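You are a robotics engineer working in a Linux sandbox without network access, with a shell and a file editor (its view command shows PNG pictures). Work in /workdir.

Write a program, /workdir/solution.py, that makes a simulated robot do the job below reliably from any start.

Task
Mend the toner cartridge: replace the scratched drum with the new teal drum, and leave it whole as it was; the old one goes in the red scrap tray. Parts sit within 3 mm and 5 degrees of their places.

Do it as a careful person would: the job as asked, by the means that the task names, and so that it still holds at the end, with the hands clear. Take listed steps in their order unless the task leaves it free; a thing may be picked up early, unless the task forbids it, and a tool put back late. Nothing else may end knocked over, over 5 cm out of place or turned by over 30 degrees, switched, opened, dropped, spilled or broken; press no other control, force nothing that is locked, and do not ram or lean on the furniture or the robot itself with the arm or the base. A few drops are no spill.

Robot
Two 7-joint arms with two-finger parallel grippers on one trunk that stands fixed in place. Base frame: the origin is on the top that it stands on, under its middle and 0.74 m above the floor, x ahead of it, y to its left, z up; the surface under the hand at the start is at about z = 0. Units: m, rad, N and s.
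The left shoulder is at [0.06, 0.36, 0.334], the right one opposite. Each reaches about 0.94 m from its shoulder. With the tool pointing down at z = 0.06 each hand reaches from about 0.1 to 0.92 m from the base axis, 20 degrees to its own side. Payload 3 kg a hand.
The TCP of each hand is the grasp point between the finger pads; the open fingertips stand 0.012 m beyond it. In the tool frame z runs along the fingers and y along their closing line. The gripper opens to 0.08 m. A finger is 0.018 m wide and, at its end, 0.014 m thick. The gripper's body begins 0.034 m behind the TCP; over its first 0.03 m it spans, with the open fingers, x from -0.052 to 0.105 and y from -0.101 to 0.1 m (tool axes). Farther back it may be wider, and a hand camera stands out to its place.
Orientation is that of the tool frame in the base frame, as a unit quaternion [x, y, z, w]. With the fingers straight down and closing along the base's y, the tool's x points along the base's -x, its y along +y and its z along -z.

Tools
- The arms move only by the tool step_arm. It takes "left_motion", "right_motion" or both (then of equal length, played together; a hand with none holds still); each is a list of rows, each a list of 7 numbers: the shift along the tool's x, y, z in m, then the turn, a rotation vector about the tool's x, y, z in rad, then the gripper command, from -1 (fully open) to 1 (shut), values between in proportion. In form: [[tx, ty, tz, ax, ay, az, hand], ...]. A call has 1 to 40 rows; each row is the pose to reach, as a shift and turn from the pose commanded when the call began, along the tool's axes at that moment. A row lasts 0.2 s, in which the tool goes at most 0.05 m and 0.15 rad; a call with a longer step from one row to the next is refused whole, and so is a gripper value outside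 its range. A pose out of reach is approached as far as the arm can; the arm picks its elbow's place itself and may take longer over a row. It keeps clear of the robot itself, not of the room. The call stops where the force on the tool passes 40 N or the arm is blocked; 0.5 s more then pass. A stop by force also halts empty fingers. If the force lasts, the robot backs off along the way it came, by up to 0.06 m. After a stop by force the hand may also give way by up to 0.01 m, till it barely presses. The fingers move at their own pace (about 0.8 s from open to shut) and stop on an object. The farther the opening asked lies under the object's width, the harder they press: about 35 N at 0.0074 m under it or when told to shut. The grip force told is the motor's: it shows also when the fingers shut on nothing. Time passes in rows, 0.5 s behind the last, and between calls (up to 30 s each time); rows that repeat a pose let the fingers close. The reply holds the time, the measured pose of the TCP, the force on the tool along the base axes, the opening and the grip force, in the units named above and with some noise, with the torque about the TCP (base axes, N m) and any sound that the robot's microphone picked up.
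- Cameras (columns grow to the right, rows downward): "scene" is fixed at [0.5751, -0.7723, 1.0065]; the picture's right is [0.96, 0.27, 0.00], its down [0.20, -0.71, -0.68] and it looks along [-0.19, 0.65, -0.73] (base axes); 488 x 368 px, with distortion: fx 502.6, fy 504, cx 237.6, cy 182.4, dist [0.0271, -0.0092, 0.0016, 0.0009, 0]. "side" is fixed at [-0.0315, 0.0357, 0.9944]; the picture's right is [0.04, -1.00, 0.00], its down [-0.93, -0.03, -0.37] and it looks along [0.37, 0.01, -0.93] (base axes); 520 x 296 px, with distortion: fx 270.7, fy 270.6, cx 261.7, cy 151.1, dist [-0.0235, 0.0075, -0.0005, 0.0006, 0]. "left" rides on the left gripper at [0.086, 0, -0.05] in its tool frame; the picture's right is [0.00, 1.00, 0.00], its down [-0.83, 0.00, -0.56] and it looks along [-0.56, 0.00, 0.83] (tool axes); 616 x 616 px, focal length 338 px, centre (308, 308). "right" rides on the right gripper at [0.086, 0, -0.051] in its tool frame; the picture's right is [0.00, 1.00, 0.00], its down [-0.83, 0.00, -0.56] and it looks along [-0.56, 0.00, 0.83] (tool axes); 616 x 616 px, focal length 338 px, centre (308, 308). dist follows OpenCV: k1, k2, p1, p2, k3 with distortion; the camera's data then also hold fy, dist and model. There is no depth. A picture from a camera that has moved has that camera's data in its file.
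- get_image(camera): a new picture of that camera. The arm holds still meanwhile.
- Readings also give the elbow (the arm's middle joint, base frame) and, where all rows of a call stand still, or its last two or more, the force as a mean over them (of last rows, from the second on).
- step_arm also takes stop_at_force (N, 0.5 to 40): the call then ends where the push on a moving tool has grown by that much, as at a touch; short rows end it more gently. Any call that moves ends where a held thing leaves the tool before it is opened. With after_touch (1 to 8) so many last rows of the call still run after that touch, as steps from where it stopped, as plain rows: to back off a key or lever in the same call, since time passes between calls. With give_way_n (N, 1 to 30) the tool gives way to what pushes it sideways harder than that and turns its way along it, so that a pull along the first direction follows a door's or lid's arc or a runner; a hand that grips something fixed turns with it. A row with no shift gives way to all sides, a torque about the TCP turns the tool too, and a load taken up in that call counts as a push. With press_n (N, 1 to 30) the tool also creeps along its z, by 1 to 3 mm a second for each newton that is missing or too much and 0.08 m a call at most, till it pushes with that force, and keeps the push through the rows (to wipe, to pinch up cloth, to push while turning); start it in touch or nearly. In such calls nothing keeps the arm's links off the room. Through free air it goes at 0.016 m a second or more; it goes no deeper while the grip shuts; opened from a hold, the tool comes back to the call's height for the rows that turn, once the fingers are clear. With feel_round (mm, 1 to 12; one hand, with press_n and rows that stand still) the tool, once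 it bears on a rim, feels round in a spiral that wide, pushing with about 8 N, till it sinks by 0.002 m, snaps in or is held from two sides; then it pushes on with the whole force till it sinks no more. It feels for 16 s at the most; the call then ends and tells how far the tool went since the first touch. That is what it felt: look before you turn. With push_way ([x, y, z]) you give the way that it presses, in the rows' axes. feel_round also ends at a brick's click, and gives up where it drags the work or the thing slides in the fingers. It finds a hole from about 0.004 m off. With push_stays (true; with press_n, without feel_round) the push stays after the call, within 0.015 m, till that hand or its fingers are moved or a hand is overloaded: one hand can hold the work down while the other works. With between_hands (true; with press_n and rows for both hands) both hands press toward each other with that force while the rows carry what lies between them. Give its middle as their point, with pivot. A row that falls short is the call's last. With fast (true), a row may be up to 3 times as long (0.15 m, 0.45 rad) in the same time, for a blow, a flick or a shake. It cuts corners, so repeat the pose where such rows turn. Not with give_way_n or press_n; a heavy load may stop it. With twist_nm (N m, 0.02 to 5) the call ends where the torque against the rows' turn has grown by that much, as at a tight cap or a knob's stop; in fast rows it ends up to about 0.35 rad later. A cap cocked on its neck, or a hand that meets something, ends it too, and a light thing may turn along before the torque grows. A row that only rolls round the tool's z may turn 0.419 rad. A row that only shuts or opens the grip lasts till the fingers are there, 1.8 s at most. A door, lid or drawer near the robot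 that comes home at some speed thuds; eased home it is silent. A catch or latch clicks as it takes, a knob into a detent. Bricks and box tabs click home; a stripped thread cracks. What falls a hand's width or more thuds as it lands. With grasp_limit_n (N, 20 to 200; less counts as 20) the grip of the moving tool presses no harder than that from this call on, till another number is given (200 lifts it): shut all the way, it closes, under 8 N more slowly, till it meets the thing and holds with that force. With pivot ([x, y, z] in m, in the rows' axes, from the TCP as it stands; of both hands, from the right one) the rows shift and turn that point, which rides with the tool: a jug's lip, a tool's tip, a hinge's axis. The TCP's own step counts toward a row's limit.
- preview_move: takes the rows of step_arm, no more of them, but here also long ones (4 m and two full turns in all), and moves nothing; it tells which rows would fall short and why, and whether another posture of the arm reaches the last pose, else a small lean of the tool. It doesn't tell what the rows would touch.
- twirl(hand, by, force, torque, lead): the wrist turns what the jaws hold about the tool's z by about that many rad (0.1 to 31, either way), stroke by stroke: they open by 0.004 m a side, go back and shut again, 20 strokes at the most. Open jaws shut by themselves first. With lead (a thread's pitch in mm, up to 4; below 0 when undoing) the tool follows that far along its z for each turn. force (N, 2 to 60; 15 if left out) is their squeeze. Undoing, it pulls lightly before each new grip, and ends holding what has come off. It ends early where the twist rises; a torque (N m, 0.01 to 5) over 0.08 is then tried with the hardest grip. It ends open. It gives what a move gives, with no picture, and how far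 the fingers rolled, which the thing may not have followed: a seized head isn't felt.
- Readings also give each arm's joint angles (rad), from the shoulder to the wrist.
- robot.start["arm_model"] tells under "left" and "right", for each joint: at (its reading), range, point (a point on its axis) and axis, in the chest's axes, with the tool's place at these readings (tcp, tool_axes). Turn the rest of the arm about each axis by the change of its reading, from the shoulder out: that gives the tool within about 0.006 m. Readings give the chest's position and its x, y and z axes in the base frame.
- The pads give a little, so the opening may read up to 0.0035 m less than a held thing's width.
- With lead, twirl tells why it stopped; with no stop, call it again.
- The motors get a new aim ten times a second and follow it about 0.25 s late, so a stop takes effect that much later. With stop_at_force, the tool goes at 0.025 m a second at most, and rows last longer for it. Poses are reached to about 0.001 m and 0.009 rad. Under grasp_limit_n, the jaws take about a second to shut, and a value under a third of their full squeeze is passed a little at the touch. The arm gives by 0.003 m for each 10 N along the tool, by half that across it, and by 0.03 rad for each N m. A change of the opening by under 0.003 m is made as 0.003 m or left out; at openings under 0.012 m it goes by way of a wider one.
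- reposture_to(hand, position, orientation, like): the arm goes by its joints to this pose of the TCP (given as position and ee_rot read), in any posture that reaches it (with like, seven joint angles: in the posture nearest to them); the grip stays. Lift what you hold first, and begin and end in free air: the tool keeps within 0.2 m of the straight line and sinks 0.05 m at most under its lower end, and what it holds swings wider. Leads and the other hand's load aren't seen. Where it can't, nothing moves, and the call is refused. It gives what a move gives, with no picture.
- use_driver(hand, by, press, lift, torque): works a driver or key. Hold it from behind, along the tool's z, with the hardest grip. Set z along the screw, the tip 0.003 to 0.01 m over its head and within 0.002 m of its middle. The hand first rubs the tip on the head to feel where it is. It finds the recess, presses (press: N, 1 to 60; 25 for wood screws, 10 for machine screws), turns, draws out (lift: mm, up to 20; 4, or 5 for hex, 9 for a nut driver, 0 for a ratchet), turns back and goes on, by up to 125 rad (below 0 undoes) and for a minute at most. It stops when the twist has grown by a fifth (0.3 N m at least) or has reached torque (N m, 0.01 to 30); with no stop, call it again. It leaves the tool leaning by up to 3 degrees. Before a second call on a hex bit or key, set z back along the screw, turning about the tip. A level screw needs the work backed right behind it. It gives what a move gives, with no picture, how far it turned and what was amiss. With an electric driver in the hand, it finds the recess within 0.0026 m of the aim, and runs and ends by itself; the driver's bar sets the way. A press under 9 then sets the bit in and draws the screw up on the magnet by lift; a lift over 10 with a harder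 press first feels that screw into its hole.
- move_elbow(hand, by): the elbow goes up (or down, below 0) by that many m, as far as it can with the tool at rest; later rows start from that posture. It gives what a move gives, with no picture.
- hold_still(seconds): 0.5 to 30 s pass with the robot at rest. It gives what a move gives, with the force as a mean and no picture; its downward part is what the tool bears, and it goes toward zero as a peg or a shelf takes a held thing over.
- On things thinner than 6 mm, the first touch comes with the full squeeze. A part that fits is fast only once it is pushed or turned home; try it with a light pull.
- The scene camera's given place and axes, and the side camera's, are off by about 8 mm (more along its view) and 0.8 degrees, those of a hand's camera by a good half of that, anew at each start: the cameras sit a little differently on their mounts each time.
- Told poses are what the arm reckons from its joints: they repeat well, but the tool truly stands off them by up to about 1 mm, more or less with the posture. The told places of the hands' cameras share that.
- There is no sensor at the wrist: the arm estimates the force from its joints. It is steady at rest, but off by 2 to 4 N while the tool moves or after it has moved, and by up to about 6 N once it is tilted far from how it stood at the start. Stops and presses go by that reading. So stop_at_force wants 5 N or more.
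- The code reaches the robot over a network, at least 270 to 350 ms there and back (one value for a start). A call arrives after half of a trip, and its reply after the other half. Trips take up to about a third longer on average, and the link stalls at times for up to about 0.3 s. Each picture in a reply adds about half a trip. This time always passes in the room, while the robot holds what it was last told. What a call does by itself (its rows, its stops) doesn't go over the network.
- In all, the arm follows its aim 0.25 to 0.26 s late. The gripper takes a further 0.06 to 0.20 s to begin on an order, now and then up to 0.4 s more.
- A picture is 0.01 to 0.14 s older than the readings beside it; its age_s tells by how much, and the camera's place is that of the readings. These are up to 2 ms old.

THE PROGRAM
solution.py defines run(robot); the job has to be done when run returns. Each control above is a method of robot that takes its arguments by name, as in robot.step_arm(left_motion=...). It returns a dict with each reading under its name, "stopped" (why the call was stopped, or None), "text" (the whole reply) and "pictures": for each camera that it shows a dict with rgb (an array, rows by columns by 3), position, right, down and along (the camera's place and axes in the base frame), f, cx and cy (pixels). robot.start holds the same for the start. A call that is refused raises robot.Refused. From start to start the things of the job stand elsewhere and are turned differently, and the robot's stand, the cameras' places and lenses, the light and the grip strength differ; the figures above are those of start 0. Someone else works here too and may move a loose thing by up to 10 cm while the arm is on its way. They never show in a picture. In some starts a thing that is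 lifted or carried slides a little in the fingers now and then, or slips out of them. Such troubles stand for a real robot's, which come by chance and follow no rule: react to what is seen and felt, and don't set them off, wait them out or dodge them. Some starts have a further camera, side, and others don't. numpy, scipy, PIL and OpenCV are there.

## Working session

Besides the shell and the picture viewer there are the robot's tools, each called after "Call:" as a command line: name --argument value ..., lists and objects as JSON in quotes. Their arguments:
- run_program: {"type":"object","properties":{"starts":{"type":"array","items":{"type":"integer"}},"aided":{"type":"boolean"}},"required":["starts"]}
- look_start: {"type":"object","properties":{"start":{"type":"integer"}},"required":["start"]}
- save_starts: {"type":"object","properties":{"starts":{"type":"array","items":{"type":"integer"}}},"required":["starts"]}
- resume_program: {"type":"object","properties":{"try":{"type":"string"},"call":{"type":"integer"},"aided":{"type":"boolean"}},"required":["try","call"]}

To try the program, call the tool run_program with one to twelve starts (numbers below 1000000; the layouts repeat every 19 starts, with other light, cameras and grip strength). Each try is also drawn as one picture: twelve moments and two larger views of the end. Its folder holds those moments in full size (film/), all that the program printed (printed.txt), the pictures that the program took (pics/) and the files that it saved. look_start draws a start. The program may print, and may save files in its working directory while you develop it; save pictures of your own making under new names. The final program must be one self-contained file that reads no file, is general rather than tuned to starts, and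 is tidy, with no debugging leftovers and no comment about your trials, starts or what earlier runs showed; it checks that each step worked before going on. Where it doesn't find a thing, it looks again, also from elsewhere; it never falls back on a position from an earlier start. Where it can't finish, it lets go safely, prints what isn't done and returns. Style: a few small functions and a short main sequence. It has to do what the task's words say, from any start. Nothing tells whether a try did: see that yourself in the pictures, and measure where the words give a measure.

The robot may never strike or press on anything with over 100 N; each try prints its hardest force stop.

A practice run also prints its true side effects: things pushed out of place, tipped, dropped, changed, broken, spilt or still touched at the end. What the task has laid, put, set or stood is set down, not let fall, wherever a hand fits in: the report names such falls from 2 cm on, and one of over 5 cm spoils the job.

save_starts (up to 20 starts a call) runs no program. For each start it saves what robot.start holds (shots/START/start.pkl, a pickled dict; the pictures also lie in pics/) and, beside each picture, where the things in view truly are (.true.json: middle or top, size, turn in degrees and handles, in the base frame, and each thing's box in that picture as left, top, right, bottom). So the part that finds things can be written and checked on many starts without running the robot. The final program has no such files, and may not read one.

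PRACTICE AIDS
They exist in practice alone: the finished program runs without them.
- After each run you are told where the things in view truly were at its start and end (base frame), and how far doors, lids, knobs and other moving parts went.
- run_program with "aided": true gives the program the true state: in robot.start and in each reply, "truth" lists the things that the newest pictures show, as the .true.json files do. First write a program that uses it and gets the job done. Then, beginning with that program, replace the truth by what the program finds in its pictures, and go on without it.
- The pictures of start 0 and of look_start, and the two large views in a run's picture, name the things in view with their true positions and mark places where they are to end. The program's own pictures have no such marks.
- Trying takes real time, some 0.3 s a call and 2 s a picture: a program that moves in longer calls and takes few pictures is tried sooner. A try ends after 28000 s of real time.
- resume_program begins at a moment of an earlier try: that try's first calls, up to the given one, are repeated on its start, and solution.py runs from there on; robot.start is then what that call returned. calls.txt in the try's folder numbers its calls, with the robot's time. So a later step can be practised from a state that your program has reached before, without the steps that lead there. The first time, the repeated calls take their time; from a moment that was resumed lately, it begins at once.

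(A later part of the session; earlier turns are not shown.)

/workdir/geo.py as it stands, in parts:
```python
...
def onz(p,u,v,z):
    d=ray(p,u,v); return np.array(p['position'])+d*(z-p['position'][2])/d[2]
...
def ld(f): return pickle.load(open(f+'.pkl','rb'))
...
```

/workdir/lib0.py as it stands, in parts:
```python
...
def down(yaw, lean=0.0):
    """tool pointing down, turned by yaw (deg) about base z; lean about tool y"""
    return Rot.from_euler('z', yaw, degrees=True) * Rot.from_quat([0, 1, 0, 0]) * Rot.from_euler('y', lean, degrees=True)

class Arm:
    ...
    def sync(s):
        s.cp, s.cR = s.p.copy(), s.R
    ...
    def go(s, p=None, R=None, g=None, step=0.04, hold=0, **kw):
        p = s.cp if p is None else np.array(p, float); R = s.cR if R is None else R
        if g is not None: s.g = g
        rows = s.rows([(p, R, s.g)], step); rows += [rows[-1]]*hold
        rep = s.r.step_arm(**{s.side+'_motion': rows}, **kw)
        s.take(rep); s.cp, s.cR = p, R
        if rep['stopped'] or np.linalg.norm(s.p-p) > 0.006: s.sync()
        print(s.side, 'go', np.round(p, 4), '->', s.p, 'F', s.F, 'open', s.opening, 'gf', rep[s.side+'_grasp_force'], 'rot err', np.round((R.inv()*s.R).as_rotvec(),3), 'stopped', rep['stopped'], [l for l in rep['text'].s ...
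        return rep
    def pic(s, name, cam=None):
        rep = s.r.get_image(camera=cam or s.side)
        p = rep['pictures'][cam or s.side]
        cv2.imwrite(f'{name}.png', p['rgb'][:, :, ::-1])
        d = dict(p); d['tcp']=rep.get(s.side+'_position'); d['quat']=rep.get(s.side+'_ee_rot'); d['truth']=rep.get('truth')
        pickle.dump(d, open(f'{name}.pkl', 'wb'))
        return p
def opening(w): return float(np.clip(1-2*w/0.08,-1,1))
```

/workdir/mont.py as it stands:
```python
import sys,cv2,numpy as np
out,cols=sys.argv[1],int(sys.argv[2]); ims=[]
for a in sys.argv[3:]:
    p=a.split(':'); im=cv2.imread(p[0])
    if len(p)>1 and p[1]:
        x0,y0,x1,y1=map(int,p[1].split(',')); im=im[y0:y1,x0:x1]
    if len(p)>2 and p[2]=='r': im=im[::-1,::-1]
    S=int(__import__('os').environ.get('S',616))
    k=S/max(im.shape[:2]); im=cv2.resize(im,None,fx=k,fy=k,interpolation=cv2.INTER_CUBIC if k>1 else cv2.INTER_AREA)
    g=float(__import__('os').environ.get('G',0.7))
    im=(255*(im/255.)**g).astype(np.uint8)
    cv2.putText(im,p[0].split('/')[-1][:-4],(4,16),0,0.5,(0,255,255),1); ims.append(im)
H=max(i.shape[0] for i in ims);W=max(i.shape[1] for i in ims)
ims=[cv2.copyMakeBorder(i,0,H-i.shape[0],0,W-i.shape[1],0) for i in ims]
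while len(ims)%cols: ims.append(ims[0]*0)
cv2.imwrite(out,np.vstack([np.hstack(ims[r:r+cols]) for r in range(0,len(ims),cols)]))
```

Call:
run_program --starts '[0]' --aided true

```text
start 0: the program ran to its end; ended at 55 s after 79 calls; force stops 0; side effects: none; picture: runs/004_start0/film.png
truly, at the start (base frame, m): new teal drum middle [0.338, 0.096, 0.026], turned -84.0 degrees; bearing cap middle [0.198, 0.173, 0.046], turned -90.0 degrees; bearing cap middle [0.198, -0.093, 0.046], turned -90.0 degrees; drum guard middle [0.207, 0.04, 0.057], turned -90.0 degrees; scratched drum middle [0.198, 0.04, 0.034], turned -90.0 degrees; tray top [0.438, 0.04, 0.004], turned -90.0 degrees; cartridge leaflet middle [0.611, 0.096, 0.133], turned -92.0 degrees; key chart middle [0.529, -0.41, 0.133], turned -90.0 degrees; red scrap tray middle [0.438, 0.04, 0.015], turned -90.0 degrees; drum cradle middle [0.338, 0.096, 0.012], turned -84.0 degrees; six key cap middle [0.334, -0.208, 0.014], turned -90.0 degrees; lock key cap middle [0.334, -0.25, 0.014], turned -90.0 degrees
truly, at the end (base frame, m): new teal drum middle [0.338, 0.096, 0.026], turned -84.0 degrees; bearing cap middle [0.198, 0.173, 0.046], turned -90.0 degrees; bearing cap middle [0.198, -0.093, 0.046], turned -90.0 degrees; drum guard middle [0.207, 0.04, 0.057], turned -90.0 degrees; tray top [0.438, 0.04, 0.004], turned -90.0 degrees; refilled toner cartridge middle [0.226, 0.04, 0.025], turned -90.0 degrees; drum cradle middle [0.338, 0.096, 0.012], turned -84.0 degrees; key chart middle [0.529, -0.41, 0.133], turned -90.0 degrees; red scrap tray middle [0.438, 0.04, 0.015], turned -90.0 degrees; cartridge leaflet middle [0.611, 0.096, 0.133], turned -92.0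 degrees; zero key cap middle [0.292, -0.2, 0.014], turned -90.0 degrees; six key cap middle [0.334, -0.208, 0.014], turned -90.0 degrees; back key cap middle [0.25, -0.208, 0.014], turned -90.0 degrees; point key cap middle [0.334, -0.292, 0.014], turned -90.0 degrees; number pad middle [0.305, -0.41, 0.009], turned -90.0 degrees; enter key cap middle [0.342, -0.528, 0.014], turned -90.0 degrees
9 -0.2  0.4] open 0.08 gf 0.1 rot err [-0.004 -0.001  0.001] stopped None ["left joints allow a turn about the tool's z of: [3.84, -3.491]"] []
left guard [0.107, 0.09, 0.072] -90 0 | every row is in reach
left drum [0.098, 0.09, 0.04] -90 0 | left hand would fall short: row 2 (row 2: the arm would meet the robot's body; short by 0.029 m and 0.0 rad; another posture of the arm reaches the last pose)
left capR [0.098, -0.04300000000000001, 0.057] -90 0 | every row is in reach
left guard [0.157, 0.04, 0.072] -90 0 | every row is in reach
left drum [0.148, 0.04, 0.04] -90 0 | every row is in reach
left capR [0.148, -0.093, 0.057] -90 0 | every row is in reach
left guard [0.157, 0.09, 0.072] -90 0 | every row is in reach
left drum [0.148, 0.09, 0.04] -90 0 | every row is in reach
left capR [0.148, -0.04300000000000001, 0.057] -90 0 | every row is in reach
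left guard [0.20700000000000002, 0.04, 0.072] -90 0 | every row is in reach
left drum [0.198, 0.04, 0.04] -90 0 | every row is in reach
left capR [0.198, -0.093, 0.057] -90 0 | every row is in reach
left guard [0.20700000000000002, 0.14, 0.072] -90 0 | every row is in reach
left drum [0.198, 0.14, 0.04] -90 0 | every row is in reach
left capR [0.198, 0.007000000000000006, 0.057] -90 0 | every row is in reach
left guard [0.107, 0.04, 0.072] -90 0 | every row is in reach
left drum [0.098, 0.04, 0.04] -90 0 | left hand would fall short: row 2 (row 2: the arm would meet the robot's body; short by 0.025 m and 0.0 rad; no clear posture reaches the last pose from here; it does with the tool turned by [0.0, 0.524, 0.0] rad about the base axes)
left capR [0.098, -0.093, 0.057] -90 0 | every row is in reach
left capR [0.098, -0.043, 0.057] -90 -40 | left hand would fall short: row 2 (row 2: the arm would meet the robot's body; short by 0.111 m and 0.0 rad; no clear posture reaches the last pose from here; it does with the tool turned by [0.0, 0.401, -0.332] rad about the base axes)
left capR [0.098, -0.043, 0.057] -90 -25 | left hand would fall short: row 2 (row 2: the arm would meet the robot's body; short by 0.092 m and 0.0 rad; no clear posture reaches the last pose from here; it does with the tool turned by [0.0, 0.471, -0.227] rad about the base axes)
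left capR [0.098, -0.043, 0.057] -90 25 | every row is in reach
left capR [0.098, -0.043, 0.057] -90 40 | left hand would fall short: row 1, 2 (row 1: the arm would meet the other arm; short by 0.005 m and 0.017 rad; another posture of the arm reaches the last pose)
```

```bash
cd /workdir; cut -c1-330 runs/004_start0/printed.txt | grep -v "^left [gdc]" | sed 's/00000000000[0-9]*//g; s/right hand would fall short//; s/the arm would meet//'; grep -v preview runs/004_start0/calls.txt
```

```text
right go [ 0.652  -0.1309  0.36  ] -> [ 0.6518 -0.1316  0.3606] F [-1.3  0.7 -1.3] open 0.08 gf 0.0 rot err [0. 0. 0.] stopped None ["right joints allow a turn about the tool's z of: [1.745, -4.014]"] []
right go [0.3 0.  0.3] -> [ 3.002e-01 -1.000e-04  3.006e-01] F [-0.4 -0.1  1.1] open 0.08 gf 0.1 rot err [ 0.001  0.001 -0.003] stopped None ["right joints allow a turn about the tool's z of: [3.316, -3.142]"] []
{'stopped': None, 'text': 'every row is in reach', 'every row is in reach': '', 'truth': [{'name': 'new teal drum', 'centre': [0.338, 0.096, 0.026], 'size': [0.268, 0.029, 0.029], 'yaw': -84.0, 'tilt': 0, 'foot_top_z': [0.012, 0.041]}, {'name': 'bearing cap', 'centre': [0.198, 0.173, 0.046], 'size': [0.011, 0.026, 0.018], 'yaw':
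right guard [0.107, 0.09, 0.072] 90 0 | every row is in reach
right drum [0.098, 0.09, 0.04] 90 0 | every row is in reach
right capL [0.098, 0.223, 0.057] 90 0 | : row 1, 2 (row 1:  the other arm; short by 0.05 m and 0.0 rad; no clear posture reaches the last pose from here; it does with the tool turned by [0.367, 0.367, 0.0] rad about the base axes)
right capR [0.098, -0.043, 0.057] 90 0 | every row is in reach
right guard [0.157, 0.04, 0.072] 90 0 | every row is in reach
right drum [0.148, 0.04, 0.04] 90 0 | every row is in reach
right capL [0.148, 0.173, 0.057] 90 0 | every row is in reach
right capR [0.148, -0.093, 0.057] 90 0 | every row is in reach
right guard [0.157, 0.09, 0.072] 90 0 | every row is in reach
right drum [0.148, 0.09, 0.04] 90 0 | every row is in reach
right capL [0.148, 0.223, 0.057] 90 0 | : row 1, 2 (row 1:  the other arm; short by 0.022 m and 0.0 rad; another posture of the arm reaches the last pose)
right capR [0.148, -0.043, 0.057] 90 0 | every row is in reach
right guard [0.207, 0.04, 0.072] 90 0 | every row is in reach
right drum [0.198, 0.04, 0.04] 90 0 | every row is in reach
right capL [0.198, 0.173, 0.057] 90 0 | every row is in reach
right capR [0.198, -0.093, 0.057] 90 0 | every row is in reach
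right guard [0.107, 0.04, 0.072] 90 0 | every row is in reach
right drum [0.098, 0.04, 0.04] 90 0 | : row 2 (row 2:  the robot's body; short by 0.025 m and 0.0 rad; no clear posture reaches the last pose from here; it does with the tool turned by [-0.367, 0.367, 0.0] rad about the base axes)
right capL [0.098, 0.173, 0.057] 90 0 | : row 1 (row 1:  the other arm; short by 0.004 m and 0.0 rad; another posture of the arm reaches the last pose)
right capR [0.098, -0.093, 0.057] 90 0 | : row 2 (row 2:  the robot's body; short by 0.021 m and 0.0 rad; another posture of the arm reaches the last pose)
right capR [0.098, -0.043, 0.057] 90 -40 | : row 1, 2 (row 1: joint 4 at its end (1 is at the shoulder); short by 0.058 m and 0.175 rad; another posture of the arm reaches the last pose)
right drum [0.098, 0.09, 0.04] 90 -40 | : row 2 (row 2:  the robot's body; short by 0.046 m and 0.0 rad; no clear posture reaches the last pose from here; it does with the tool turned by [-0.192, -0.14, -0.122] rad about the base axes)
right capR [0.098, -0.043, 0.057] 90 -25 | : row 1, 2 (row 1: joint 4 at its end (1 is at the shoulder); short by 0.021 m and 0.035 rad; another posture of the arm reaches the last pose)
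right drum [0.098, 0.09, 0.04] 90 -25 | every row is in reach
right capR [0.098, -0.043, 0.057] 90 25 | : row 2 (row 2:  the robot's body; short by 0.089 m and 0.0 rad; no clear posture reaches the last pose from here; it does with the tool turned by [0.0, 0.471, -0.227] rad about the base axes)
right drum [0.098, 0.09, 0.04] 90 25 | : row 2 (row 2:  the other arm; short by 0.159 m and 0.0 rad; another posture of the arm reaches the last pose)
right capR [0.098, -0.043, 0.057] 90 40 | : row 2 (row 2:  the robot's body; short by 0.113 m and 0.0 rad; no clear posture reaches the last pose from here; it does with the tool turned by [0.0, 0.401, -0.332] rad about the base axes)
right drum [0.098, 0.09, 0.04] 90 40 | : row 1, 2 (row 1:  the other arm; short by 0.038 m and 0.105 rad; another posture of the arm reaches the last pose)
right go [0.3 0.  0.3] -> [0.2994 0.0003 0.2997] F [-0.1  1.1  1.4] open 0.08 gf 0.1 rot err [ 0.     0.004 -0.004] stopped None ["right joints allow a turn about the tool's z of: [4.887, -1.571]"] []
right go [0.3 0.  0.3] -> [2.994e-01 2.000e-04 3.003e-01] F [-0.4  0.6  1.3] open 0.08 gf 0.1 rot err [-0.    -0.    -0.003] stopped None ["right joints allow a turn about the tool's z of: [5.934, 0.0]"] []
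[1.288, -0.323, -0.293, 2.489, -0.112, 0.963, -3.643]
right guard [0.107, 0.09, 0.072] 270 0 | : row 2 (row 2:  the robot's body; short by 0.053 m and 0.0 rad; another posture of the arm reaches the last pose)
right drum [0.098, 0.09, 0.04] 270 0 | : row 2 (row 2:  the robot's body; short by 0.116 m and 0.0 rad; another posture of the arm reaches the last pose)
right capL [0.098, 0.223, 0.057] 270 0 | : row 1, 2 (row 1:  the other arm; short by 0.069 m and 0.0 rad; no clear posture reaches the last pose from here)
right capR [0.098, -0.043, 0.057] 270 0 | every row is in reach
right guard [0.157, 0.04, 0.072] 270 0 | every row is in reach
right drum [0.148, 0.04, 0.04] 270 0 | every row is in reach
right capL [0.148, 0.173, 0.057] 270 0 | every row is in reach
right capR [0.148, -0.093, 0.057] 270 0 | : row 2 (row 2:  the robot's body; short by 0.027 m and 0.0 rad; another posture of the arm reaches the last pose)
right guard [0.157, 0.09, 0.072] 270 0 | every row is in reach
right drum [0.148, 0.09, 0.04] 270 0 | every row is in reach
right capL [0.148, 0.223, 0.057] 270 0 | : row 1, 2 (row 1:  the other arm; short by 0.049 m and 0.0 rad; no clear posture reaches the last pose from here; it does with the tool turned by [0.0, 0.524, 0.0] rad about the base axes)
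right capR [0.148, -0.043, 0.057] 270 0 | every row is in reach
right guard [0.207, 0.04, 0.072] 270 0 | every row is in reach
right drum [0.198, 0.04, 0.04] 270 0 | every row is in reach
right capL [0.198, 0.173, 0.057] 270 0 | every row is in reach
right capR [0.198, -0.093, 0.057] 270 0 | every row is in reach
right guard [0.107, 0.04, 0.072] 270 0 | : row 2 (row 2:  the robot's body; short by 0.021 m and 0.0 rad; another posture of the arm reaches the last pose)
right drum [0.098, 0.04, 0.04] 270 0 | : row 2 (row 2:  the robot's body; short by 0.08 m and 0.0 rad; no clear posture reaches the last pose from here; it does with the tool turned by [0.0, 0.524, 0.0] rad about the base axes)
right capL [0.098, 0.173, 0.057] 270 0 | : row 1, 2 (row 1:  the other arm; short by 0.004 m and 0.0 rad; no clear posture reaches the last pose from here; it does with the tool turned by [0.262, 0.0, 0.0] rad about the base axes)
right capR [0.098, -0.093, 0.057] 270 0 | : row 2 (row 2:  the robot's body; short by 0.115 m and 0.0 rad; another posture of the arm reaches the last pose)
right go [0.3 0.  0.3] -> [ 3.002e-01 -1.000e-04  3.001e-01] F [-0.9  0.3  0.5] open 0.08 gf 0.1 rot err [-0.002 -0.004  0.006] stopped None ["right joints allow a turn about the tool's z of: [4.363, -1.571]"] []
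right go [0.3 0.  0.3] -> [ 3.006e-01 -3.000e-04  2.998e-01] F [-0.6  0.4  0.4] open 0.08 gf 0.0 rot err [-0.004  0.001  0.007] stopped None ["right joints allow a turn about the tool's z of: [2.793, -3.142]"] []
right go [ 0.42 -0.4   0.38] -> [ 0.4197 -0.4006  0.3802] F [-0.1  2.6  0.6] open 0.08 gf 0.1 rot err [-0.004  0.002  0.002] stopped None ["right joints allow a turn about the tool's z of: [3.142, -4.538]"] []
1 1.2 s step_arm
2 4.7 s step_arm
32 20.3 s step_arm
33 23.8 s step_arm
54 35.5 s step_arm
55 39.0 s step_arm
56 42.5 s step_arm
57 46.0 s step_arm
```

```bash
cd /workdir; python3 - <<'E'
from geo import *
np.set_printoptions(precision=4,suppress=True)
g=ld('runs/003_start0/a_guard'); m=ld('runs/003_start0/a_m90'); p=ld('runs/003_start0/a_p90'); c=ld('runs/003_start0/a_cap2')
for z in (0.057,0.071):
  print(z,[onz(g,u,v,z) for u,v in [(284,318),(319,318),(285,403),(319,403),(286,296),(317,296)]])
print('guard corners',[onz(m,u,v,0.057) for u,v in [(138,112),(218,114),(196,355),(246,356)]])
print('wall',onz(p,300,445,0))
print('cap2',[onz(c,u,v,0.055) for u,v in [(248,346),(320,346),(249,367),(318,367)]])
E
cat > ex3.py <<'E'
def tr(A,names=('drum guard','bearing cap','scratched drum','new teal drum','refilled toner cartridge')):
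    for t in A.last.get('truth',[]):
        if t['name'] in names: print('    ',t['name'],t['centre'],t['yaw'],t['tilt'],t['foot_top_z'])
def run(robot):
    L = Arm(robot, 'left'); R = Arm(robot, 'right')
    L.go(L.cp*[1,1,0]+[0,0,0.38]); L.go([0.5,0.38,0.45])
    R.go(R.cp*[1,1,0]+[0,0,0.36]); R.go([0.25,0.04,0.3],down(90)); R.pic('b_over')
    R.go([0.207,0.04,0.12],g=opening(0.04)); R.pic('b_pre')
    R.go([0.207,0.04,0.071],stop_at_force=8)
    R.go(g=1,grasp_limit_n=40); R.pic('b_grip')
    for k in range(8):
        R.go(R.cp+[0,0,0.002],hold=2); tr(R)
    R.pic('b_up0')
    R.go(R.cp+[0,0,0.03]); R.pic('b_up1'); tr(R)
E
cat lib0.py ex3.py > solution.py
```

```text
0.057 [array([0.1927, 0.0539, 0.057 ]), array([0.2075, 0.0538, 0.057 ]), array([0.191 , 0.0004, 0.057 ]), array([0.2084, 0.0003, 0.057 ]), array([0.194 , 0.0648, 0.057 ]), array([0.2065, 0.0648, 0.057 ])]
0.071 [array([0.1939, 0.0639, 0.071 ]), array([0.2069, 0.0638, 0.071 ]), array([0.1924, 0.0168, 0.071 ]), array([0.2078, 0.0168, 0.071 ]), array([0.195 , 0.0735, 0.071 ]), array([0.2061, 0.0735, 0.071 ])]
guard corners [array([0.1711, 0.166 , 0.057 ]), array([0.2315, 0.1647, 0.057 ]), array([ 0.1688, -0.0797,  0.057 ]), array([ 0.227 , -0.0811,  0.057 ])]
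wall [0.3164 0.5439 0.    ]
cap2 [array([ 0.178 , -0.0888,  0.055 ]), array([ 0.205 , -0.0887,  0.055 ]), array([ 0.1773, -0.0996,  0.055 ]), array([ 0.2045, -0.0995,  0.055 ])]
```

Call:
run_program --starts '[0]' --aided true

```text
start 0: the program ran to its end; ended at 31 s after 21 calls; force stops 0; side effects: tc body was pushed out of place; tc guard is still touched; picture: runs/005_start0/film.png
truly, at the start (base frame, m): new teal drum middle [0.338, 0.096, 0.026], turned -84.0 degrees; bearing cap middle [0.198, 0.173, 0.046], turned -90.0 degrees; bearing cap middle [0.198, -0.093, 0.046], turned -90.0 degrees; drum guard middle [0.207, 0.04, 0.057], turned -90.0 degrees; scratched drum middle [0.198, 0.04, 0.034], turned -90.0 degrees; tray top [0.438, 0.04, 0.004], turned -90.0 degrees; cartridge leaflet middle [0.611, 0.096, 0.133], turned -92.0 degrees; key chart middle [0.529, -0.41, 0.133], turned -90.0 degrees; red scrap tray middle [0.438, 0.04, 0.015], turned -90.0 degrees; drum cradle middle [0.338, 0.096, 0.012], turned -84.0 degrees; six key cap middle [0.334, -0.208, 0.014], turned -90.0 degrees; lock key cap middle [0.334, -0.25, 0.014], turned -90.0 degrees
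truly, at the end (base frame, m): new teal drum middle [0.338, 0.096, 0.026], turned -84.0 degrees; bearing cap middle [0.198, 0.173, 0.093], turned -90.0 degrees; bearing cap middle [0.198, -0.093, 0.093], turned -90.0 degrees; drum guard middle [0.207, 0.04, 0.103], turned -90.0 degrees; scratched drum middle [0.198, 0.04, 0.08], turned -90.0 degrees; tray top [0.438, 0.04, 0.004], turned -90.0 degrees; refilled toner cartridge middle [0.226, 0.04, 0.071], turned -90.0 degrees; drum cradle middle [0.338, 0.096, 0.012], turned -84.0 degrees; red scrap tray middle [0.438, 0.04, 0.015], turned -90.0 degrees; back key cap middle [0.25, -0.208, 0.014], turned -90.0 degrees; zero key cap middle [0.292, -0.2, 0.014], turned -90.0 degrees; six key cap middle [0.334, -0.208, 0.014], turned -90.0 degrees; eight key cap middle [0.25, -0.25, 0.014], turned -90.0 degrees; minus key cap middle [0.292, -0.25, 0.014], turned -90.0 degrees; key drying rack middle [0.296, -0.25, 0.007], turned -90.0 degrees; lock key cap middle [0.334, -0.25, 0.014], turned -90.0 degrees
 0.04, 0.042] -90.0 8 [0.026, 0.059]
     refilled toner cartridge [0.226, 0.04, 0.033] -90.0 0 [0.008, 0.059]
right go [0.207 0.04  0.083] -> [0.2066 0.0404 0.0811] F [ 0.3  0.4 -6.5] open 0.0133 gf 34.8 rot err [-0.006  0.     0.001] stopped None ["right joints allow a turn about the tool's z of: [2.443, -4.014]"] []
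     new teal drum [0.338, 0.096, 0.026] -84.0 0 [0.012, 0.041]
     bearing cap [0.197, 0.174, 0.056] -90.0 0 [0.047, 0.066]
     bearing cap [0.197, -0.092, 0.056] -90.0 0 [0.047, 0.066]
     drum guard [0.206, 0.041, 0.067] -90.0 0 [0.052, 0.081]
     scratched drum [0.198, 0.041, 0.044] -90.0 8 [0.027, 0.06]
     refilled toner cartridge [0.226, 0.041, 0.035] -90.0 0 [0.009, 0.06]
right go [0.207 0.04  0.085] -> [0.2063 0.0402 0.0833] F [ 0.7 -0.1 -6.8] open 0.0133 gf 35.4 rot err [-0.006  0.     0.001] stopped None ["right joints allow a turn about the tool's z of: [2.443, -4.014]"] []
     new teal drum [0.338, 0.096, 0.026] -84.0 0 [0.012, 0.041]
     bearing cap [0.197, 0.173, 0.058] -90.0 1 [0.049, 0.068]
     bearing cap [0.197, -0.093, 0.059] -90.0 1 [0.049, 0.068]
     drum guard [0.206, 0.04, 0.069] -90.0 0 [0.054, 0.083]
     scratched drum [0.198, 0.04, 0.046] -90.0 8 [0.029, 0.063]
     refilled toner cartridge [0.226, 0.04, 0.037] -90.0 1 [0.011, 0.062]
right go [0.207 0.04  0.087] -> [0.2072 0.0403 0.0853] F [ 0.8  0.3 -6.4] open 0.0133 gf 34.8 rot err [-0.006  0.     0.001] stopped None ["right joints allow a turn about the tool's z of: [2.443, -4.014]"] []
     new teal drum [0.338, 0.096, 0.026] -84.0 0 [0.012, 0.041]
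     bearing cap [0.198, 0.174, 0.061] -90.0 1 [0.051, 0.07]
     bearing cap [0.198, -0.092, 0.061] -90.0 1 [0.052, 0.07]
     drum guard [0.207, 0.041, 0.071] -90.0 1 [0.056, 0.086]
     scratched drum [0.198, 0.041, 0.048] -90.0 9 [0.031, 0.065]
     refilled toner cartridge [0.226, 0.041, 0.039] -90.0 1 [0.013, 0.064]
right go [0.207 0.04  0.117] -> [0.2061 0.0398 0.1172] F [ 0.1  0.9 -6.8] open 0.0133 gf 35.0 rot err [-0.004  0.001  0.001] stopped None ["right joints allow a turn about the tool's z of: [2.269, -4.014]"] []
     new teal drum [0.338, 0.096, 0.026] -84.0 0 [0.012, 0.041]
     bearing cap [0.197, 0.173, 0.092] -90.0 1 [0.083, 0.102]
     bearing cap [0.197, -0.093, 0.093] -90.0 1 [0.084, 0.102]
     drum guard [0.206, 0.04, 0.103] -90.0 1 [0.088, 0.118]
     scratched drum [0.197, 0.04, 0.08] -90.0 9 [0.063, 0.097]
     refilled toner cartridge [0.225, 0.04, 0.071] -90.0 1 [0.045, 0.097]
```

```bash
cd /workdir; python3 - <<'E'
s=open('lib0.py').read()
s=s.replace("""[l for l in rep['text'].split('\\n') if not l.startswith(('left_','right_','chest','time'))], list(rep['pictures']))""","""[l for l in rep['text'].split('\\n') if not l.startswith(('left_','right_','chest','time','left joints','right joints','stops so','stopped in'))])""")
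s+='''
def tr(A,names=('drum guard','bearing cap','scratched drum','refilled toner cartridge')):
    print('      ',' | '.join(f"{t['name'].split()[-1][:4]} {t['centre']} {t['yaw']} {t['tilt']}" for t in A.last.get('truth',[]) if t['name'] in names))
def pull(A,n,d=0.002):
    for k in range(n):
        rep=A.go(A.cp+[0,0,d],hold=2); tr(A); print('       other',rep['left_force'],rep['right_force'])
'''
open('lib0.py','w').write(s)
E
cat > ex4.py <<'E'
def run(robot):
    L = Arm(robot, 'left'); R = Arm(robot, 'right')
    L.go(L.cp*[1,1,0]+[0,0,0.36])
    R.go(R.cp*[1,1,0]+[0,0,0.36]); R.go([0.3,-0.07,0.3],down(90),g=1)
    R.go([0.243,-0.07,0.09],down(90,-15)); print(R.last['right_joint angles'])
    R.go([0.243,-0.07,0.055],stop_at_force=6); R.pic('c_hold')
    R.go(hold=10,press_n=28,push_way=[float(v) for v in R.cR.inv().apply([0,0,-1])],push_stays=True); R.sync()
    L.go([0.3,0.12,0.3],down(-90),g=opening(0.04)); L.go([0.207,0.04,0.2]); L.go([0.207,0.04,0.071],stop_at_force=8); print(L.last['left_joint angles'])
    L.go(g=1); L.pic('c_grip'); L.pic('c_scene','scene')
    pull(L,8)
    L.go(L.cp+[0,0,0.06]); L.pic('c_up'); R.pic('c_up_r'); tr(R)
E
cat lib0.py ex4.py > solution.py
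```

```text
(no output)
```

Call:
run_program --starts '[0]' --aided true

```text
start 0: the program ran to its end; ended at 38 s after 24 calls; force stops 0; side effects: tc guard is still touched; picture: runs/006_start0/film.png
truly, at the start (base frame, m): new teal drum middle [0.338, 0.096, 0.026], turned -84.0 degrees; bearing cap middle [0.198, 0.173, 0.046], turned -90.0 degrees; bearing cap middle [0.198, -0.093, 0.046], turned -90.0 degrees; drum guard middle [0.207, 0.04, 0.057], turned -90.0 degrees; scratched drum middle [0.198, 0.04, 0.034], turned -90.0 degrees; tray top [0.438, 0.04, 0.004], turned -90.0 degrees; cartridge leaflet middle [0.611, 0.096, 0.133], turned -92.0 degrees; key chart middle [0.529, -0.41, 0.133], turned -90.0 degrees; red scrap tray middle [0.438, 0.04, 0.015], turned -90.0 degrees; drum cradle middle [0.338, 0.096, 0.012], turned -84.0 degrees; six key cap middle [0.334, -0.208, 0.014], turned -90.0 degrees; lock key cap middle [0.334, -0.25, 0.014], turned -90.0 degrees
truly, at the end (base frame, m): new teal drum middle [0.338, 0.096, 0.026], turned -84.0 degrees; bearing cap middle [0.198, 0.173, 0.046], turned -90.0 degrees; bearing cap middle [0.198, -0.093, 0.046], turned -90.0 degrees; drum guard middle [0.207, 0.04, 0.057], turned -90.0 degrees; scratched drum middle [0.198, 0.04, 0.034], turned -90.0 degrees; tray top [0.438, 0.04, 0.004], turned -90.0 degrees; refilled toner cartridge middle [0.226, 0.04, 0.025], turned -90.0 degrees; back key cap middle [0.25, -0.208, 0.014], turned -90.0 degrees; zero key cap middle [0.292, -0.2, 0.014], turned -90.0 degrees; six key cap middle [0.334, -0.208, 0.014], turned -90.0 degrees; eight key cap middle [0.25, -0.25, 0.014], turned -90.0 degrees; minus key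 cap middle [0.292, -0.25, 0.014], turned -90.0 degrees; key drying rack middle [0.296, -0.25, 0.007], turned -90.0 degrees; drum cradle middle [0.338, 0.096, 0.012], turned -84.0 degrees; lock key cap middle [0.334, -0.25, 0.014], turned -90.0 degrees; four key cap middle [0.25, -0.292, 0.014], turned -90.0 degrees

left go [0.2593 0.085  0.2618] -> [0.2592 0.0849 0.2619] F [-0.8  0.2  0. ] open 0.0 gf 27.3 rot err [0. 0. 0.] stopped None []
       cap [0.198, 0.173, 0.046] -90.0 0 | cap [0.198, -0.093, 0.046] -90.0 0 | guar [0.207, 0.04, 0.057] -90.0 0 | drum [0.198, 0.04, 0.034] -90.0 13 | cart [0.226, 0.04, 0.025] -90.0 0
       other [-0.8, 0.2, 0.0] [-0.9, 0.5, 28.4]
left go [0.2593 0.085  0.2638] -> [0.2593 0.0849 0.2642] F [-1.   0.3 -0.4] open 0.0 gf 27.3 rot err [0. 0. 0.] stopped None []
       cap [0.198, 0.173, 0.046] -90.0 0 | cap [0.198, -0.093, 0.046] -90.0 0 | guar [0.207, 0.04, 0.057] -90.0 0 | drum [0.198, 0.04, 0.034] -90.0 13 | cart [0.226, 0.04, 0.025] -90.0 0
       other [-1.0, 0.3, -0.4] [-0.9, 0.5, 28.5]
left go [0.2593 0.085  0.2658] -> [0.2592 0.0849 0.2659] F [ 0.  -0.3 -0.2] open 0.0 gf 27.4 rot err [0. 0. 0.] stopped None []
       cap [0.198, 0.173, 0.046] -90.0 0 | cap [0.198, -0.093, 0.046] -90.0 0 | guar [0.207, 0.04, 0.057] -90.0 0 | drum [0.198, 0.04, 0.034] -90.0 14 | cart [0.226, 0.04, 0.025] -90.0 0
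       other [0.0, -0.3, -0.2] [-0.8, 0.4, 28.4]
left go [0.2593 0.085  0.2678] -> [0.2592 0.085  0.2679] F [-0.6 -0.6  0.7] open 0.0 gf 26.7 rot err [0. 0. 0.] stopped None []
       cap [0.198, 0.173, 0.046] -90.0 0 | cap [0.198, -0.093, 0.046] -90.0 0 | guar [0.207, 0.04, 0.057] -90.0 0 | drum [0.198, 0.04, 0.034] -90.0 14 | cart [0.226, 0.04, 0.025] -90.0 0
       other [-0.6, -0.6, 0.7] [-0.9, 0.4, 28.4]
left go [0.2593 0.085  0.2698] -> [0.2591 0.0849 0.27  ] F [-1.2 -0.6  0.1] open 0.0 gf 26.7 rot err [0. 0. 0.] stopped None []
       cap [0.198, 0.173, 0.046] -90.0 0 | cap [0.198, -0.093, 0.046] -90.0 0 | guar [0.207, 0.04, 0.057] -90.0 0 | drum [0.198, 0.04, 0.034] -90.0 14 | cart [0.226, 0.04, 0.025] -90.0 0
       other [-1.2, -0.6, 0.1] [-0.9, 0.4, 28.4]
left go [0.2593 0.085  0.2718] -> [0.2591 0.0852 0.2721] F [-2.5 -0.9 -0.3] open 0.0 gf 26.9 rot err [0. 0. 0.] stopped None []
       cap [0.198, 0.173, 0.046] -90.0 0 | cap [0.198, -0.093, 0.046] -90.0 0 | guar [0.207, 0.04, 0.057] -90.0 0 | drum [0.198, 0.04, 0.034] -90.0 15 | cart [0.226, 0.04, 0.025] -90.0 0
       other [-2.5, -0.9, -0.3] [-0.9, 0.4, 28.4]
left go [0.2593 0.085  0.3318] -> [0.2594 0.0848 0.3324] F [-0.4 -2.  -1.1] open 0.0 gf 27.4 rot err [0. 0. 0.] stopped None []
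       cap [0.198, 0.173, 0.046] -90.0 0 | cap [0.198, -0.093, 0.046] -90.0 0 | guar [0.207, 0.04, 0.057] -90.0 0 | drum [0.198, 0.04, 0.034] -90.0 11 | cart [0.226, 0.04, 0.025] -90.0 0
```

```bash
cd /workdir; d=$(ls -d runs/* | tail -1); cut -c1-330 $d/printed.txt | head -24; tail -3 $d/calls.txt; python3 mont.py view/m.png 3 $d/c_{hold,grip,scene,up,up_r}.png runs/005_start0/b_over.png
```

```text
left go [0.5624 0.3215 0.36  ] -> [0.5623 0.3217 0.3601] F [-1.7 -0.9  1. ] open 0.08 gf 0.1 rot err [ 0.    -0.002  0.   ] stopped None []
right go [ 0.652  -0.1309  0.36  ] -> [ 0.6518 -0.1311  0.3601] F [ 0.2  0.9 -0.2] open 0.08 gf 0.0 rot err [0. 0. 0.] stopped None []
right go [ 0.3  -0.07  0.3 ] -> [ 0.2996 -0.0703  0.3005] F [0.8 1.1 0.2] open 0.0 gf 24.0 rot err [ 0.003 -0.003 -0.003] stopped None []
right go [ 0.243 -0.07   0.09 ] -> [ 0.2424 -0.0697  0.0907] F [0.7 0.9 1.7] open 0.0 gf 24.1 rot err [-0.    -0.005 -0.003] stopped None []
[1.15, 0.044, 0.058, 2.84, 1.457, 0.091, -1.81]
right go [ 0.243 -0.07   0.055] -> [ 0.2429 -0.0698  0.0684] F [-1.1  0.6  3.7] open 0.0 gf 24.0 rot err [-0.004 -0.001  0.001] stopped stopped in row 1 (right hand): the force on the tool changed by as much as was asked; the commanded pose now lies on the row's line, as far along as the tool got []
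right go [ 0.2429 -0.0698  0.0684] -> [ 0.243  -0.07    0.0657] F [-1.   0.4 28.4] open 0.0 gf 24.1 rot err [-0.001 -0.001  0.   ] stopped None []
left go [0.3  0.12 0.3 ] -> [0.2997 0.1199 0.2995] F [-0.3 -0.6  0.4] open 0.04 gf 0.0 rot err [-0.006 -0.     0.   ] stopped None []
left go [0.207 0.04  0.2  ] -> [0.2594 0.0852 0.2562] F [ 1.2 -0.6  1.6] open 0.04 gf 0.0 rot err [-0.004  0.001 -0.003] stopped None ['left hand out of reach, approached as far as the arm can: row 2 (row 2: the arm would meet the other arm; short by 0.01 m and 0.0 rad)']
left go [0.207 0.04  0.071] -> [0.2593 0.085  0.2558] F [ 1.5 -0.5  1.2] open 0.04 gf 0.1 rot err [ 0.    -0.003 -0.   ] stopped None ['left hand out of reach, approached as far as the arm can: row 1 (row 1: the arm would meet the other arm; short by 0.04 m and 0.0 rad)']
[0.686, -0.572, 0.276, 2.819, 0.188, 0.883, -0.768]
left go [0.2593 0.085  0.2558] -> [0.2593 0.085  0.2558] F [ 1.6 -0.4  1.1] open 0.0 gf 26.7 rot err [0. 0. 0.] stopped None []
left go [0.2593 0.085  0.2578] -> [0.2593 0.0848 0.2579] F [-0.9 -1.1  0.7] open 0.0 gf 26.9 rot err [0. 0. 0.] stopped None []
       cap [0.198, 0.173, 0.046] -90.0 0 | cap [0.198, -0.093, 0.046] -90.0 0 | guar [0.207, 0.04, 0.057] -90.0 0 | drum [0.198, 0.04, 0.034] -90.0 13 | cart [0.226, 0.04, 0.025] -90.0 0
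       other [-0.9, -1.1, 0.7] [-0.9, 0.3, 28.5]
left go [0.2593 0.085  0.2598] -> [0.2591 0.0848 0.2599] F [-1.   0.1  0.6] open 0.0 gf 27.3 rot err [0. 0. 0.] stopped None []
       cap [0.198, 0.173, 0.046] -90.0 0 | cap [0.198, -0.093, 0.046] -90.0 0 | guar [0.207, 0.04, 0.057] -90.0 0 | drum [0.198, 0.04, 0.034] -90.0 13 | cart [0.226, 0.04, 0.025] -90.0 0
       other [-1.0, 0.1, 0.6] [-0.9, 0.5, 28.5]
left go [0.2593 0.085  0.2618] -> [0.2592 0.0849 0.2619] F [-0.8  0.2  0. ] open 0.0 gf 27.3 rot err [0. 0. 0.] stopped None []
       cap [0.198, 0.173, 0.046] -90.0 0 | cap [0.198, -0.093, 0.046] -90.0 0 | guar [0.207, 0.04, 0.057] -90.0 0 | drum [0.198, 0.04, 0.034] -90.0 13 | cart [0.226, 0.04, 0.025] -90.0 0
       other [-0.8, 0.2, 0.0] [-0.9, 0.5, 28.4]
left go [0.2593 0.085  0.2638] -> [0.2593 0.0849 0.2642] F [-1.   0.3 -0.4] open 0.0 gf 27.3 rot err [0. 0. 0.] stopped None []
       cap [0.198, 0.173, 0.046] -90.0 0 | cap [0.198, -0.093, 0.046] -90.0 0 | guar [0.207, 0.04, 0.057] -90.0 0 | drum [0.198, 0.04, 0.034] -90.0 13 | cart [0.226, 0.04, 0.025] -90.0 0
       other [-1.0, 0.3, -0.4] [-0.9, 0.5, 28.5]
22 36.6 s step_arm
23 37.0 s get_image
24 37.6 s get_image
```

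View /workdir/view/m.png

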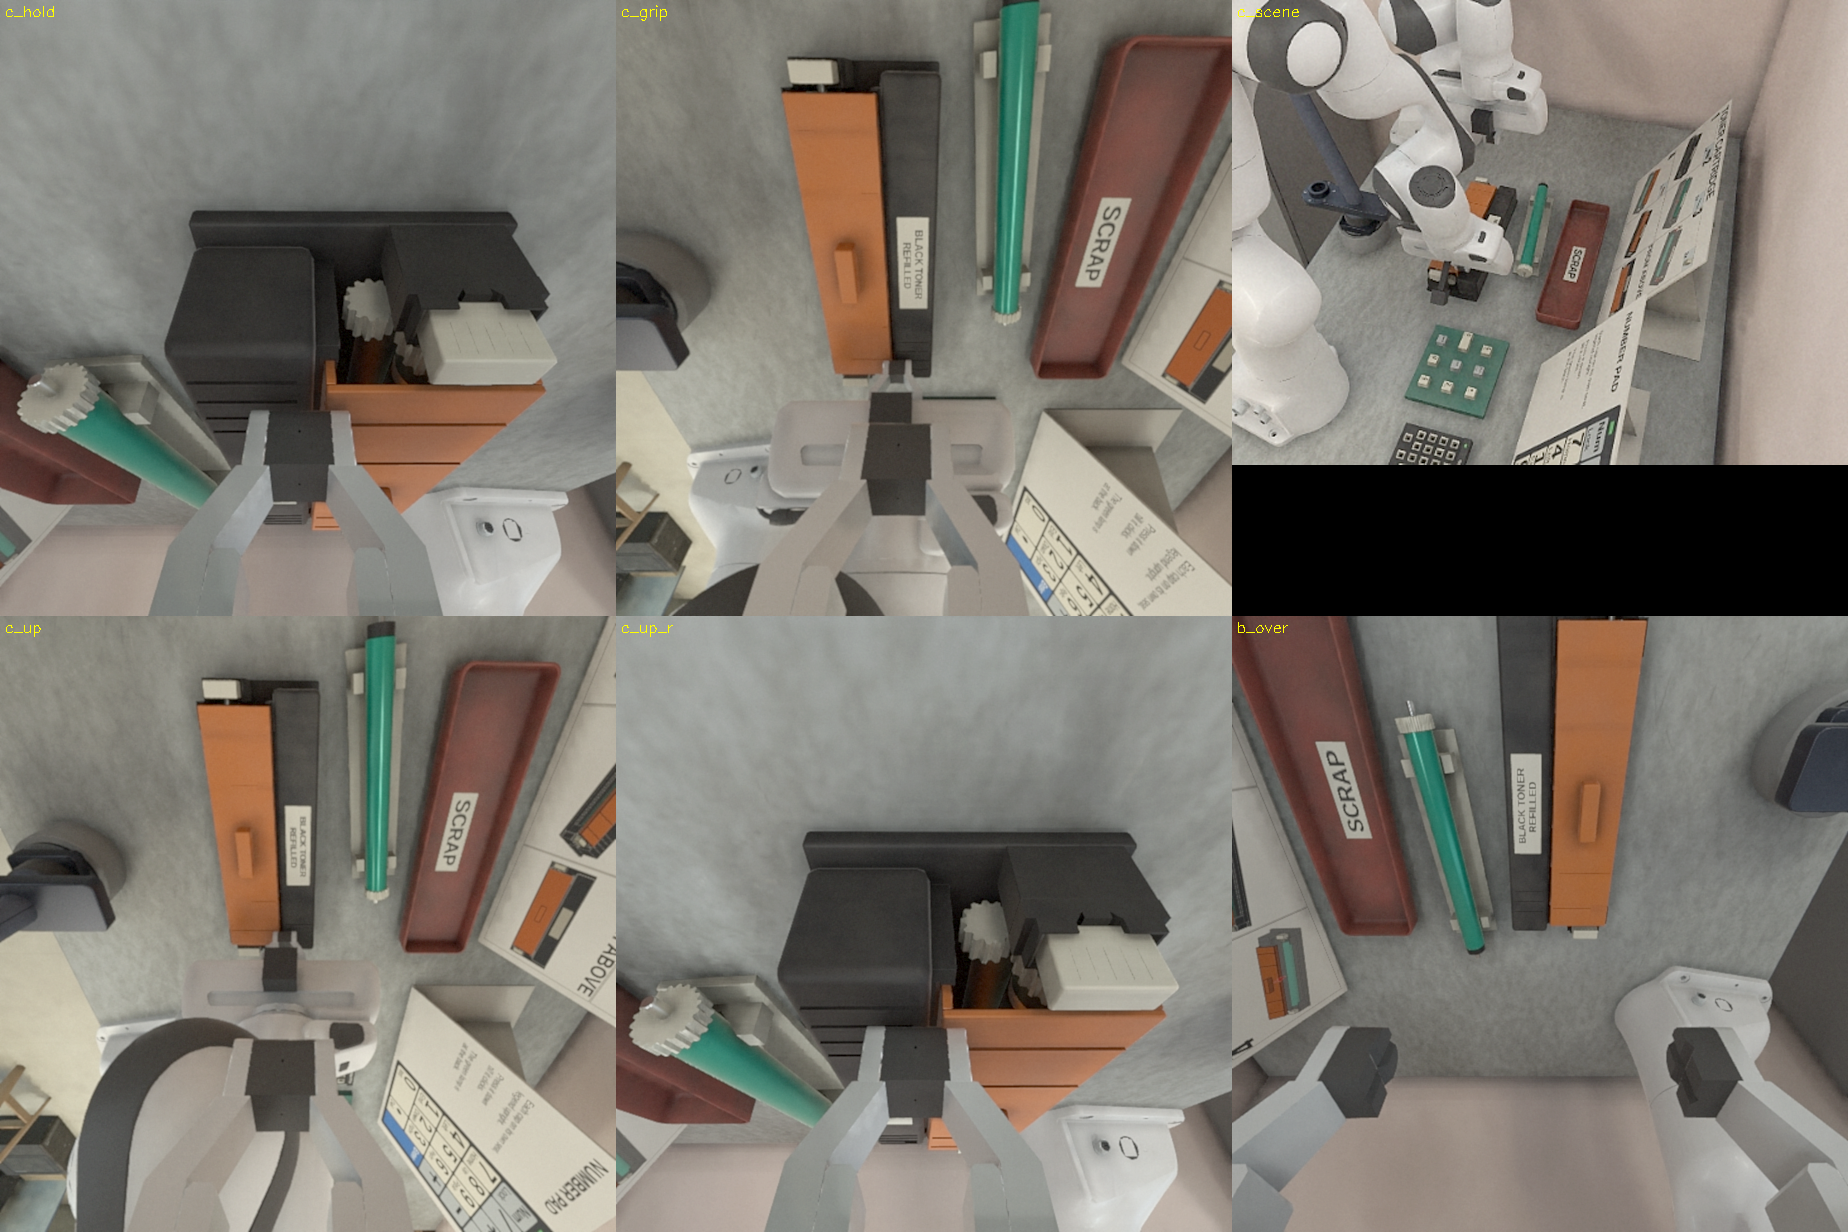

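```bash
cd /workdir; cat > coll.py <<'E'
import numpy as np
from scipy.spatial.transform import Rotation as Rot
from scipy.optimize import least_squares, minimize
# Franka frames; reading -> franka angles
def fq(side,q):
    s=1 if side=='right' else -1
    return np.array([s*q[0],q[1],s*q[2],-q[3],-s*q[4]*-1,np.pi-q[5],s*q[6]])
A=[0,0,0,0.0825,-0.0825,0,0.088];D=[0.334,0,0.316,0,0.384,0,0];AL=np.array([0,-1,1,1,-1,1,1])*np.pi/2
def frames(side,q):
    T=np.eye(4);T[:3,3]=[0.06,0.36 if side=='left' else -0.36,0];out=[T]
    for a,d,al,t in zip(A,D,AL,fq(side,q)):
        c,s,ca,sa=np.cos(t),np.sin(t),np.cos(al),np.sin(al)
        T=T@np.array([[c,-s,0,a],[s*ca,c*ca,-sa,-d*sa],[s*sa,c*sa,ca,d*ca],[0,0,0,1]]);out.append(T)
    out.append(T@np.array([[-1,0,0,0],[0,-1,0,0],[0,0,1,0.207],[0,0,0,1]]))
    return out
def seg(a,b,r,n): return [[*(np.array(a)+(np.array(b)-a)*t),r] for t in np.linspace(0,1,n)]
SP={0:seg([0,0,0.03],[0,0,0.12],0.07,3)+[[-0.08,0,0.04,0.075]],
1:seg([0,0,-0.18],[0,-0.03,-0.06],0.06,3)+seg([0,-0.02,0],[0,-0.075,0],0.06,2),
2:seg([0,0,0.02],[0,0,0.075],0.06,2)+seg([0,-0.07,0.03],[0,-0.18,0],0.06,3),
3:seg([0,0,-0.1],[0.04,0.03,-0.04],0.058,2)+seg([0.0825,0.02,0],[0.0825,0.06,0],0.055,2),
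4:seg([0,0,0.02],[0,0,0.06],0.055,2)+seg([-0.04,0.04,0.03],[-0.0825,0.1,0],0.058,2),
5:seg([0,0,-0.25],[0,0.02,-0.19],0.058,2)+seg([0,0.075,-0.14],[0,0.095,-0.06],0.033,3)+seg([0,0.04,0],[0,0.08,0],0.05,2),
6:[[0,0,0,0.05]]+seg([0.088,0.04,0],[0.088,-0.02,0],0.047,3),
7:seg([0,0,0.06],[0,0,0.09],0.044,2),
8:[[0,-0.06,-0.125,0.028]]+seg([0,-0.075,-0.06],[0,0.075,-0.06],0.027,7)+seg([0,-0.072,-0.085],[0,0.072,-0.085],0.031,6)+[[0.088,0,-0.057,0.024],[0.06,0,-0.085,0.018],[0.035,0,-0.105,0.015],[-0.04,0,-0.06,0.014],[-0.04,0,-0.09,0.014]]+seg([0,0,0],[0,0,-0.03],0.016,3)}
SP={k:np.array(v,float) for k,v in SP.items()}
LINK=np.concatenate([[k]*len(v) for k,v in SP.items()]);RAD=np.concatenate([v[:,3] for v in SP.values()])
def spheres(F): return np.concatenate([SP[k][:,:3]@F[k][:3,:3].T+F[k][:3,3] for k in SP])
POST=np.array(seg([-0.01,0,0.12],[-0.11,0,0.7],0.022,25)+seg([-0.1,0,0.1],[0.042,0,0.1],0.022,10)+[[-0.01,0,0.03,0.05]])
def gap(a,ra,b,rb): return np.linalg.norm(a[:,None]-b[None],axis=2)-ra[:,None]-rb[None]
RG=np.array([[-2.86234, 2.86234], [-1.72788, 1.72788], [-2.86234, 2.86234], [0.10472, 3.03687], [-2.86234, 2.86234], [-0.57596, 3.12414], [-3.64774, 2.07694]])
if __name__=='__main__':
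    import kin
    np.set_printoptions(precision=3,suppress=True)
    for side in('left','right'):
        q=np.array([0.3,0.2,0.5,2,0.7,0.5,0.4]);P,R,_=kin.fk(side,q);F=frames(side,q);print(P,F[8][:3,3],np.abs(R-F[8][:3,:3]).max())
E
python3 coll.py
```

```text
[ 0.524 -0.129  0.34 ] [ 0.524 -0.129  0.34 ] 0.00017137527654559337
[0.524 0.129 0.34 ] [0.524 0.129 0.34 ] 0.00010240847392445351
```

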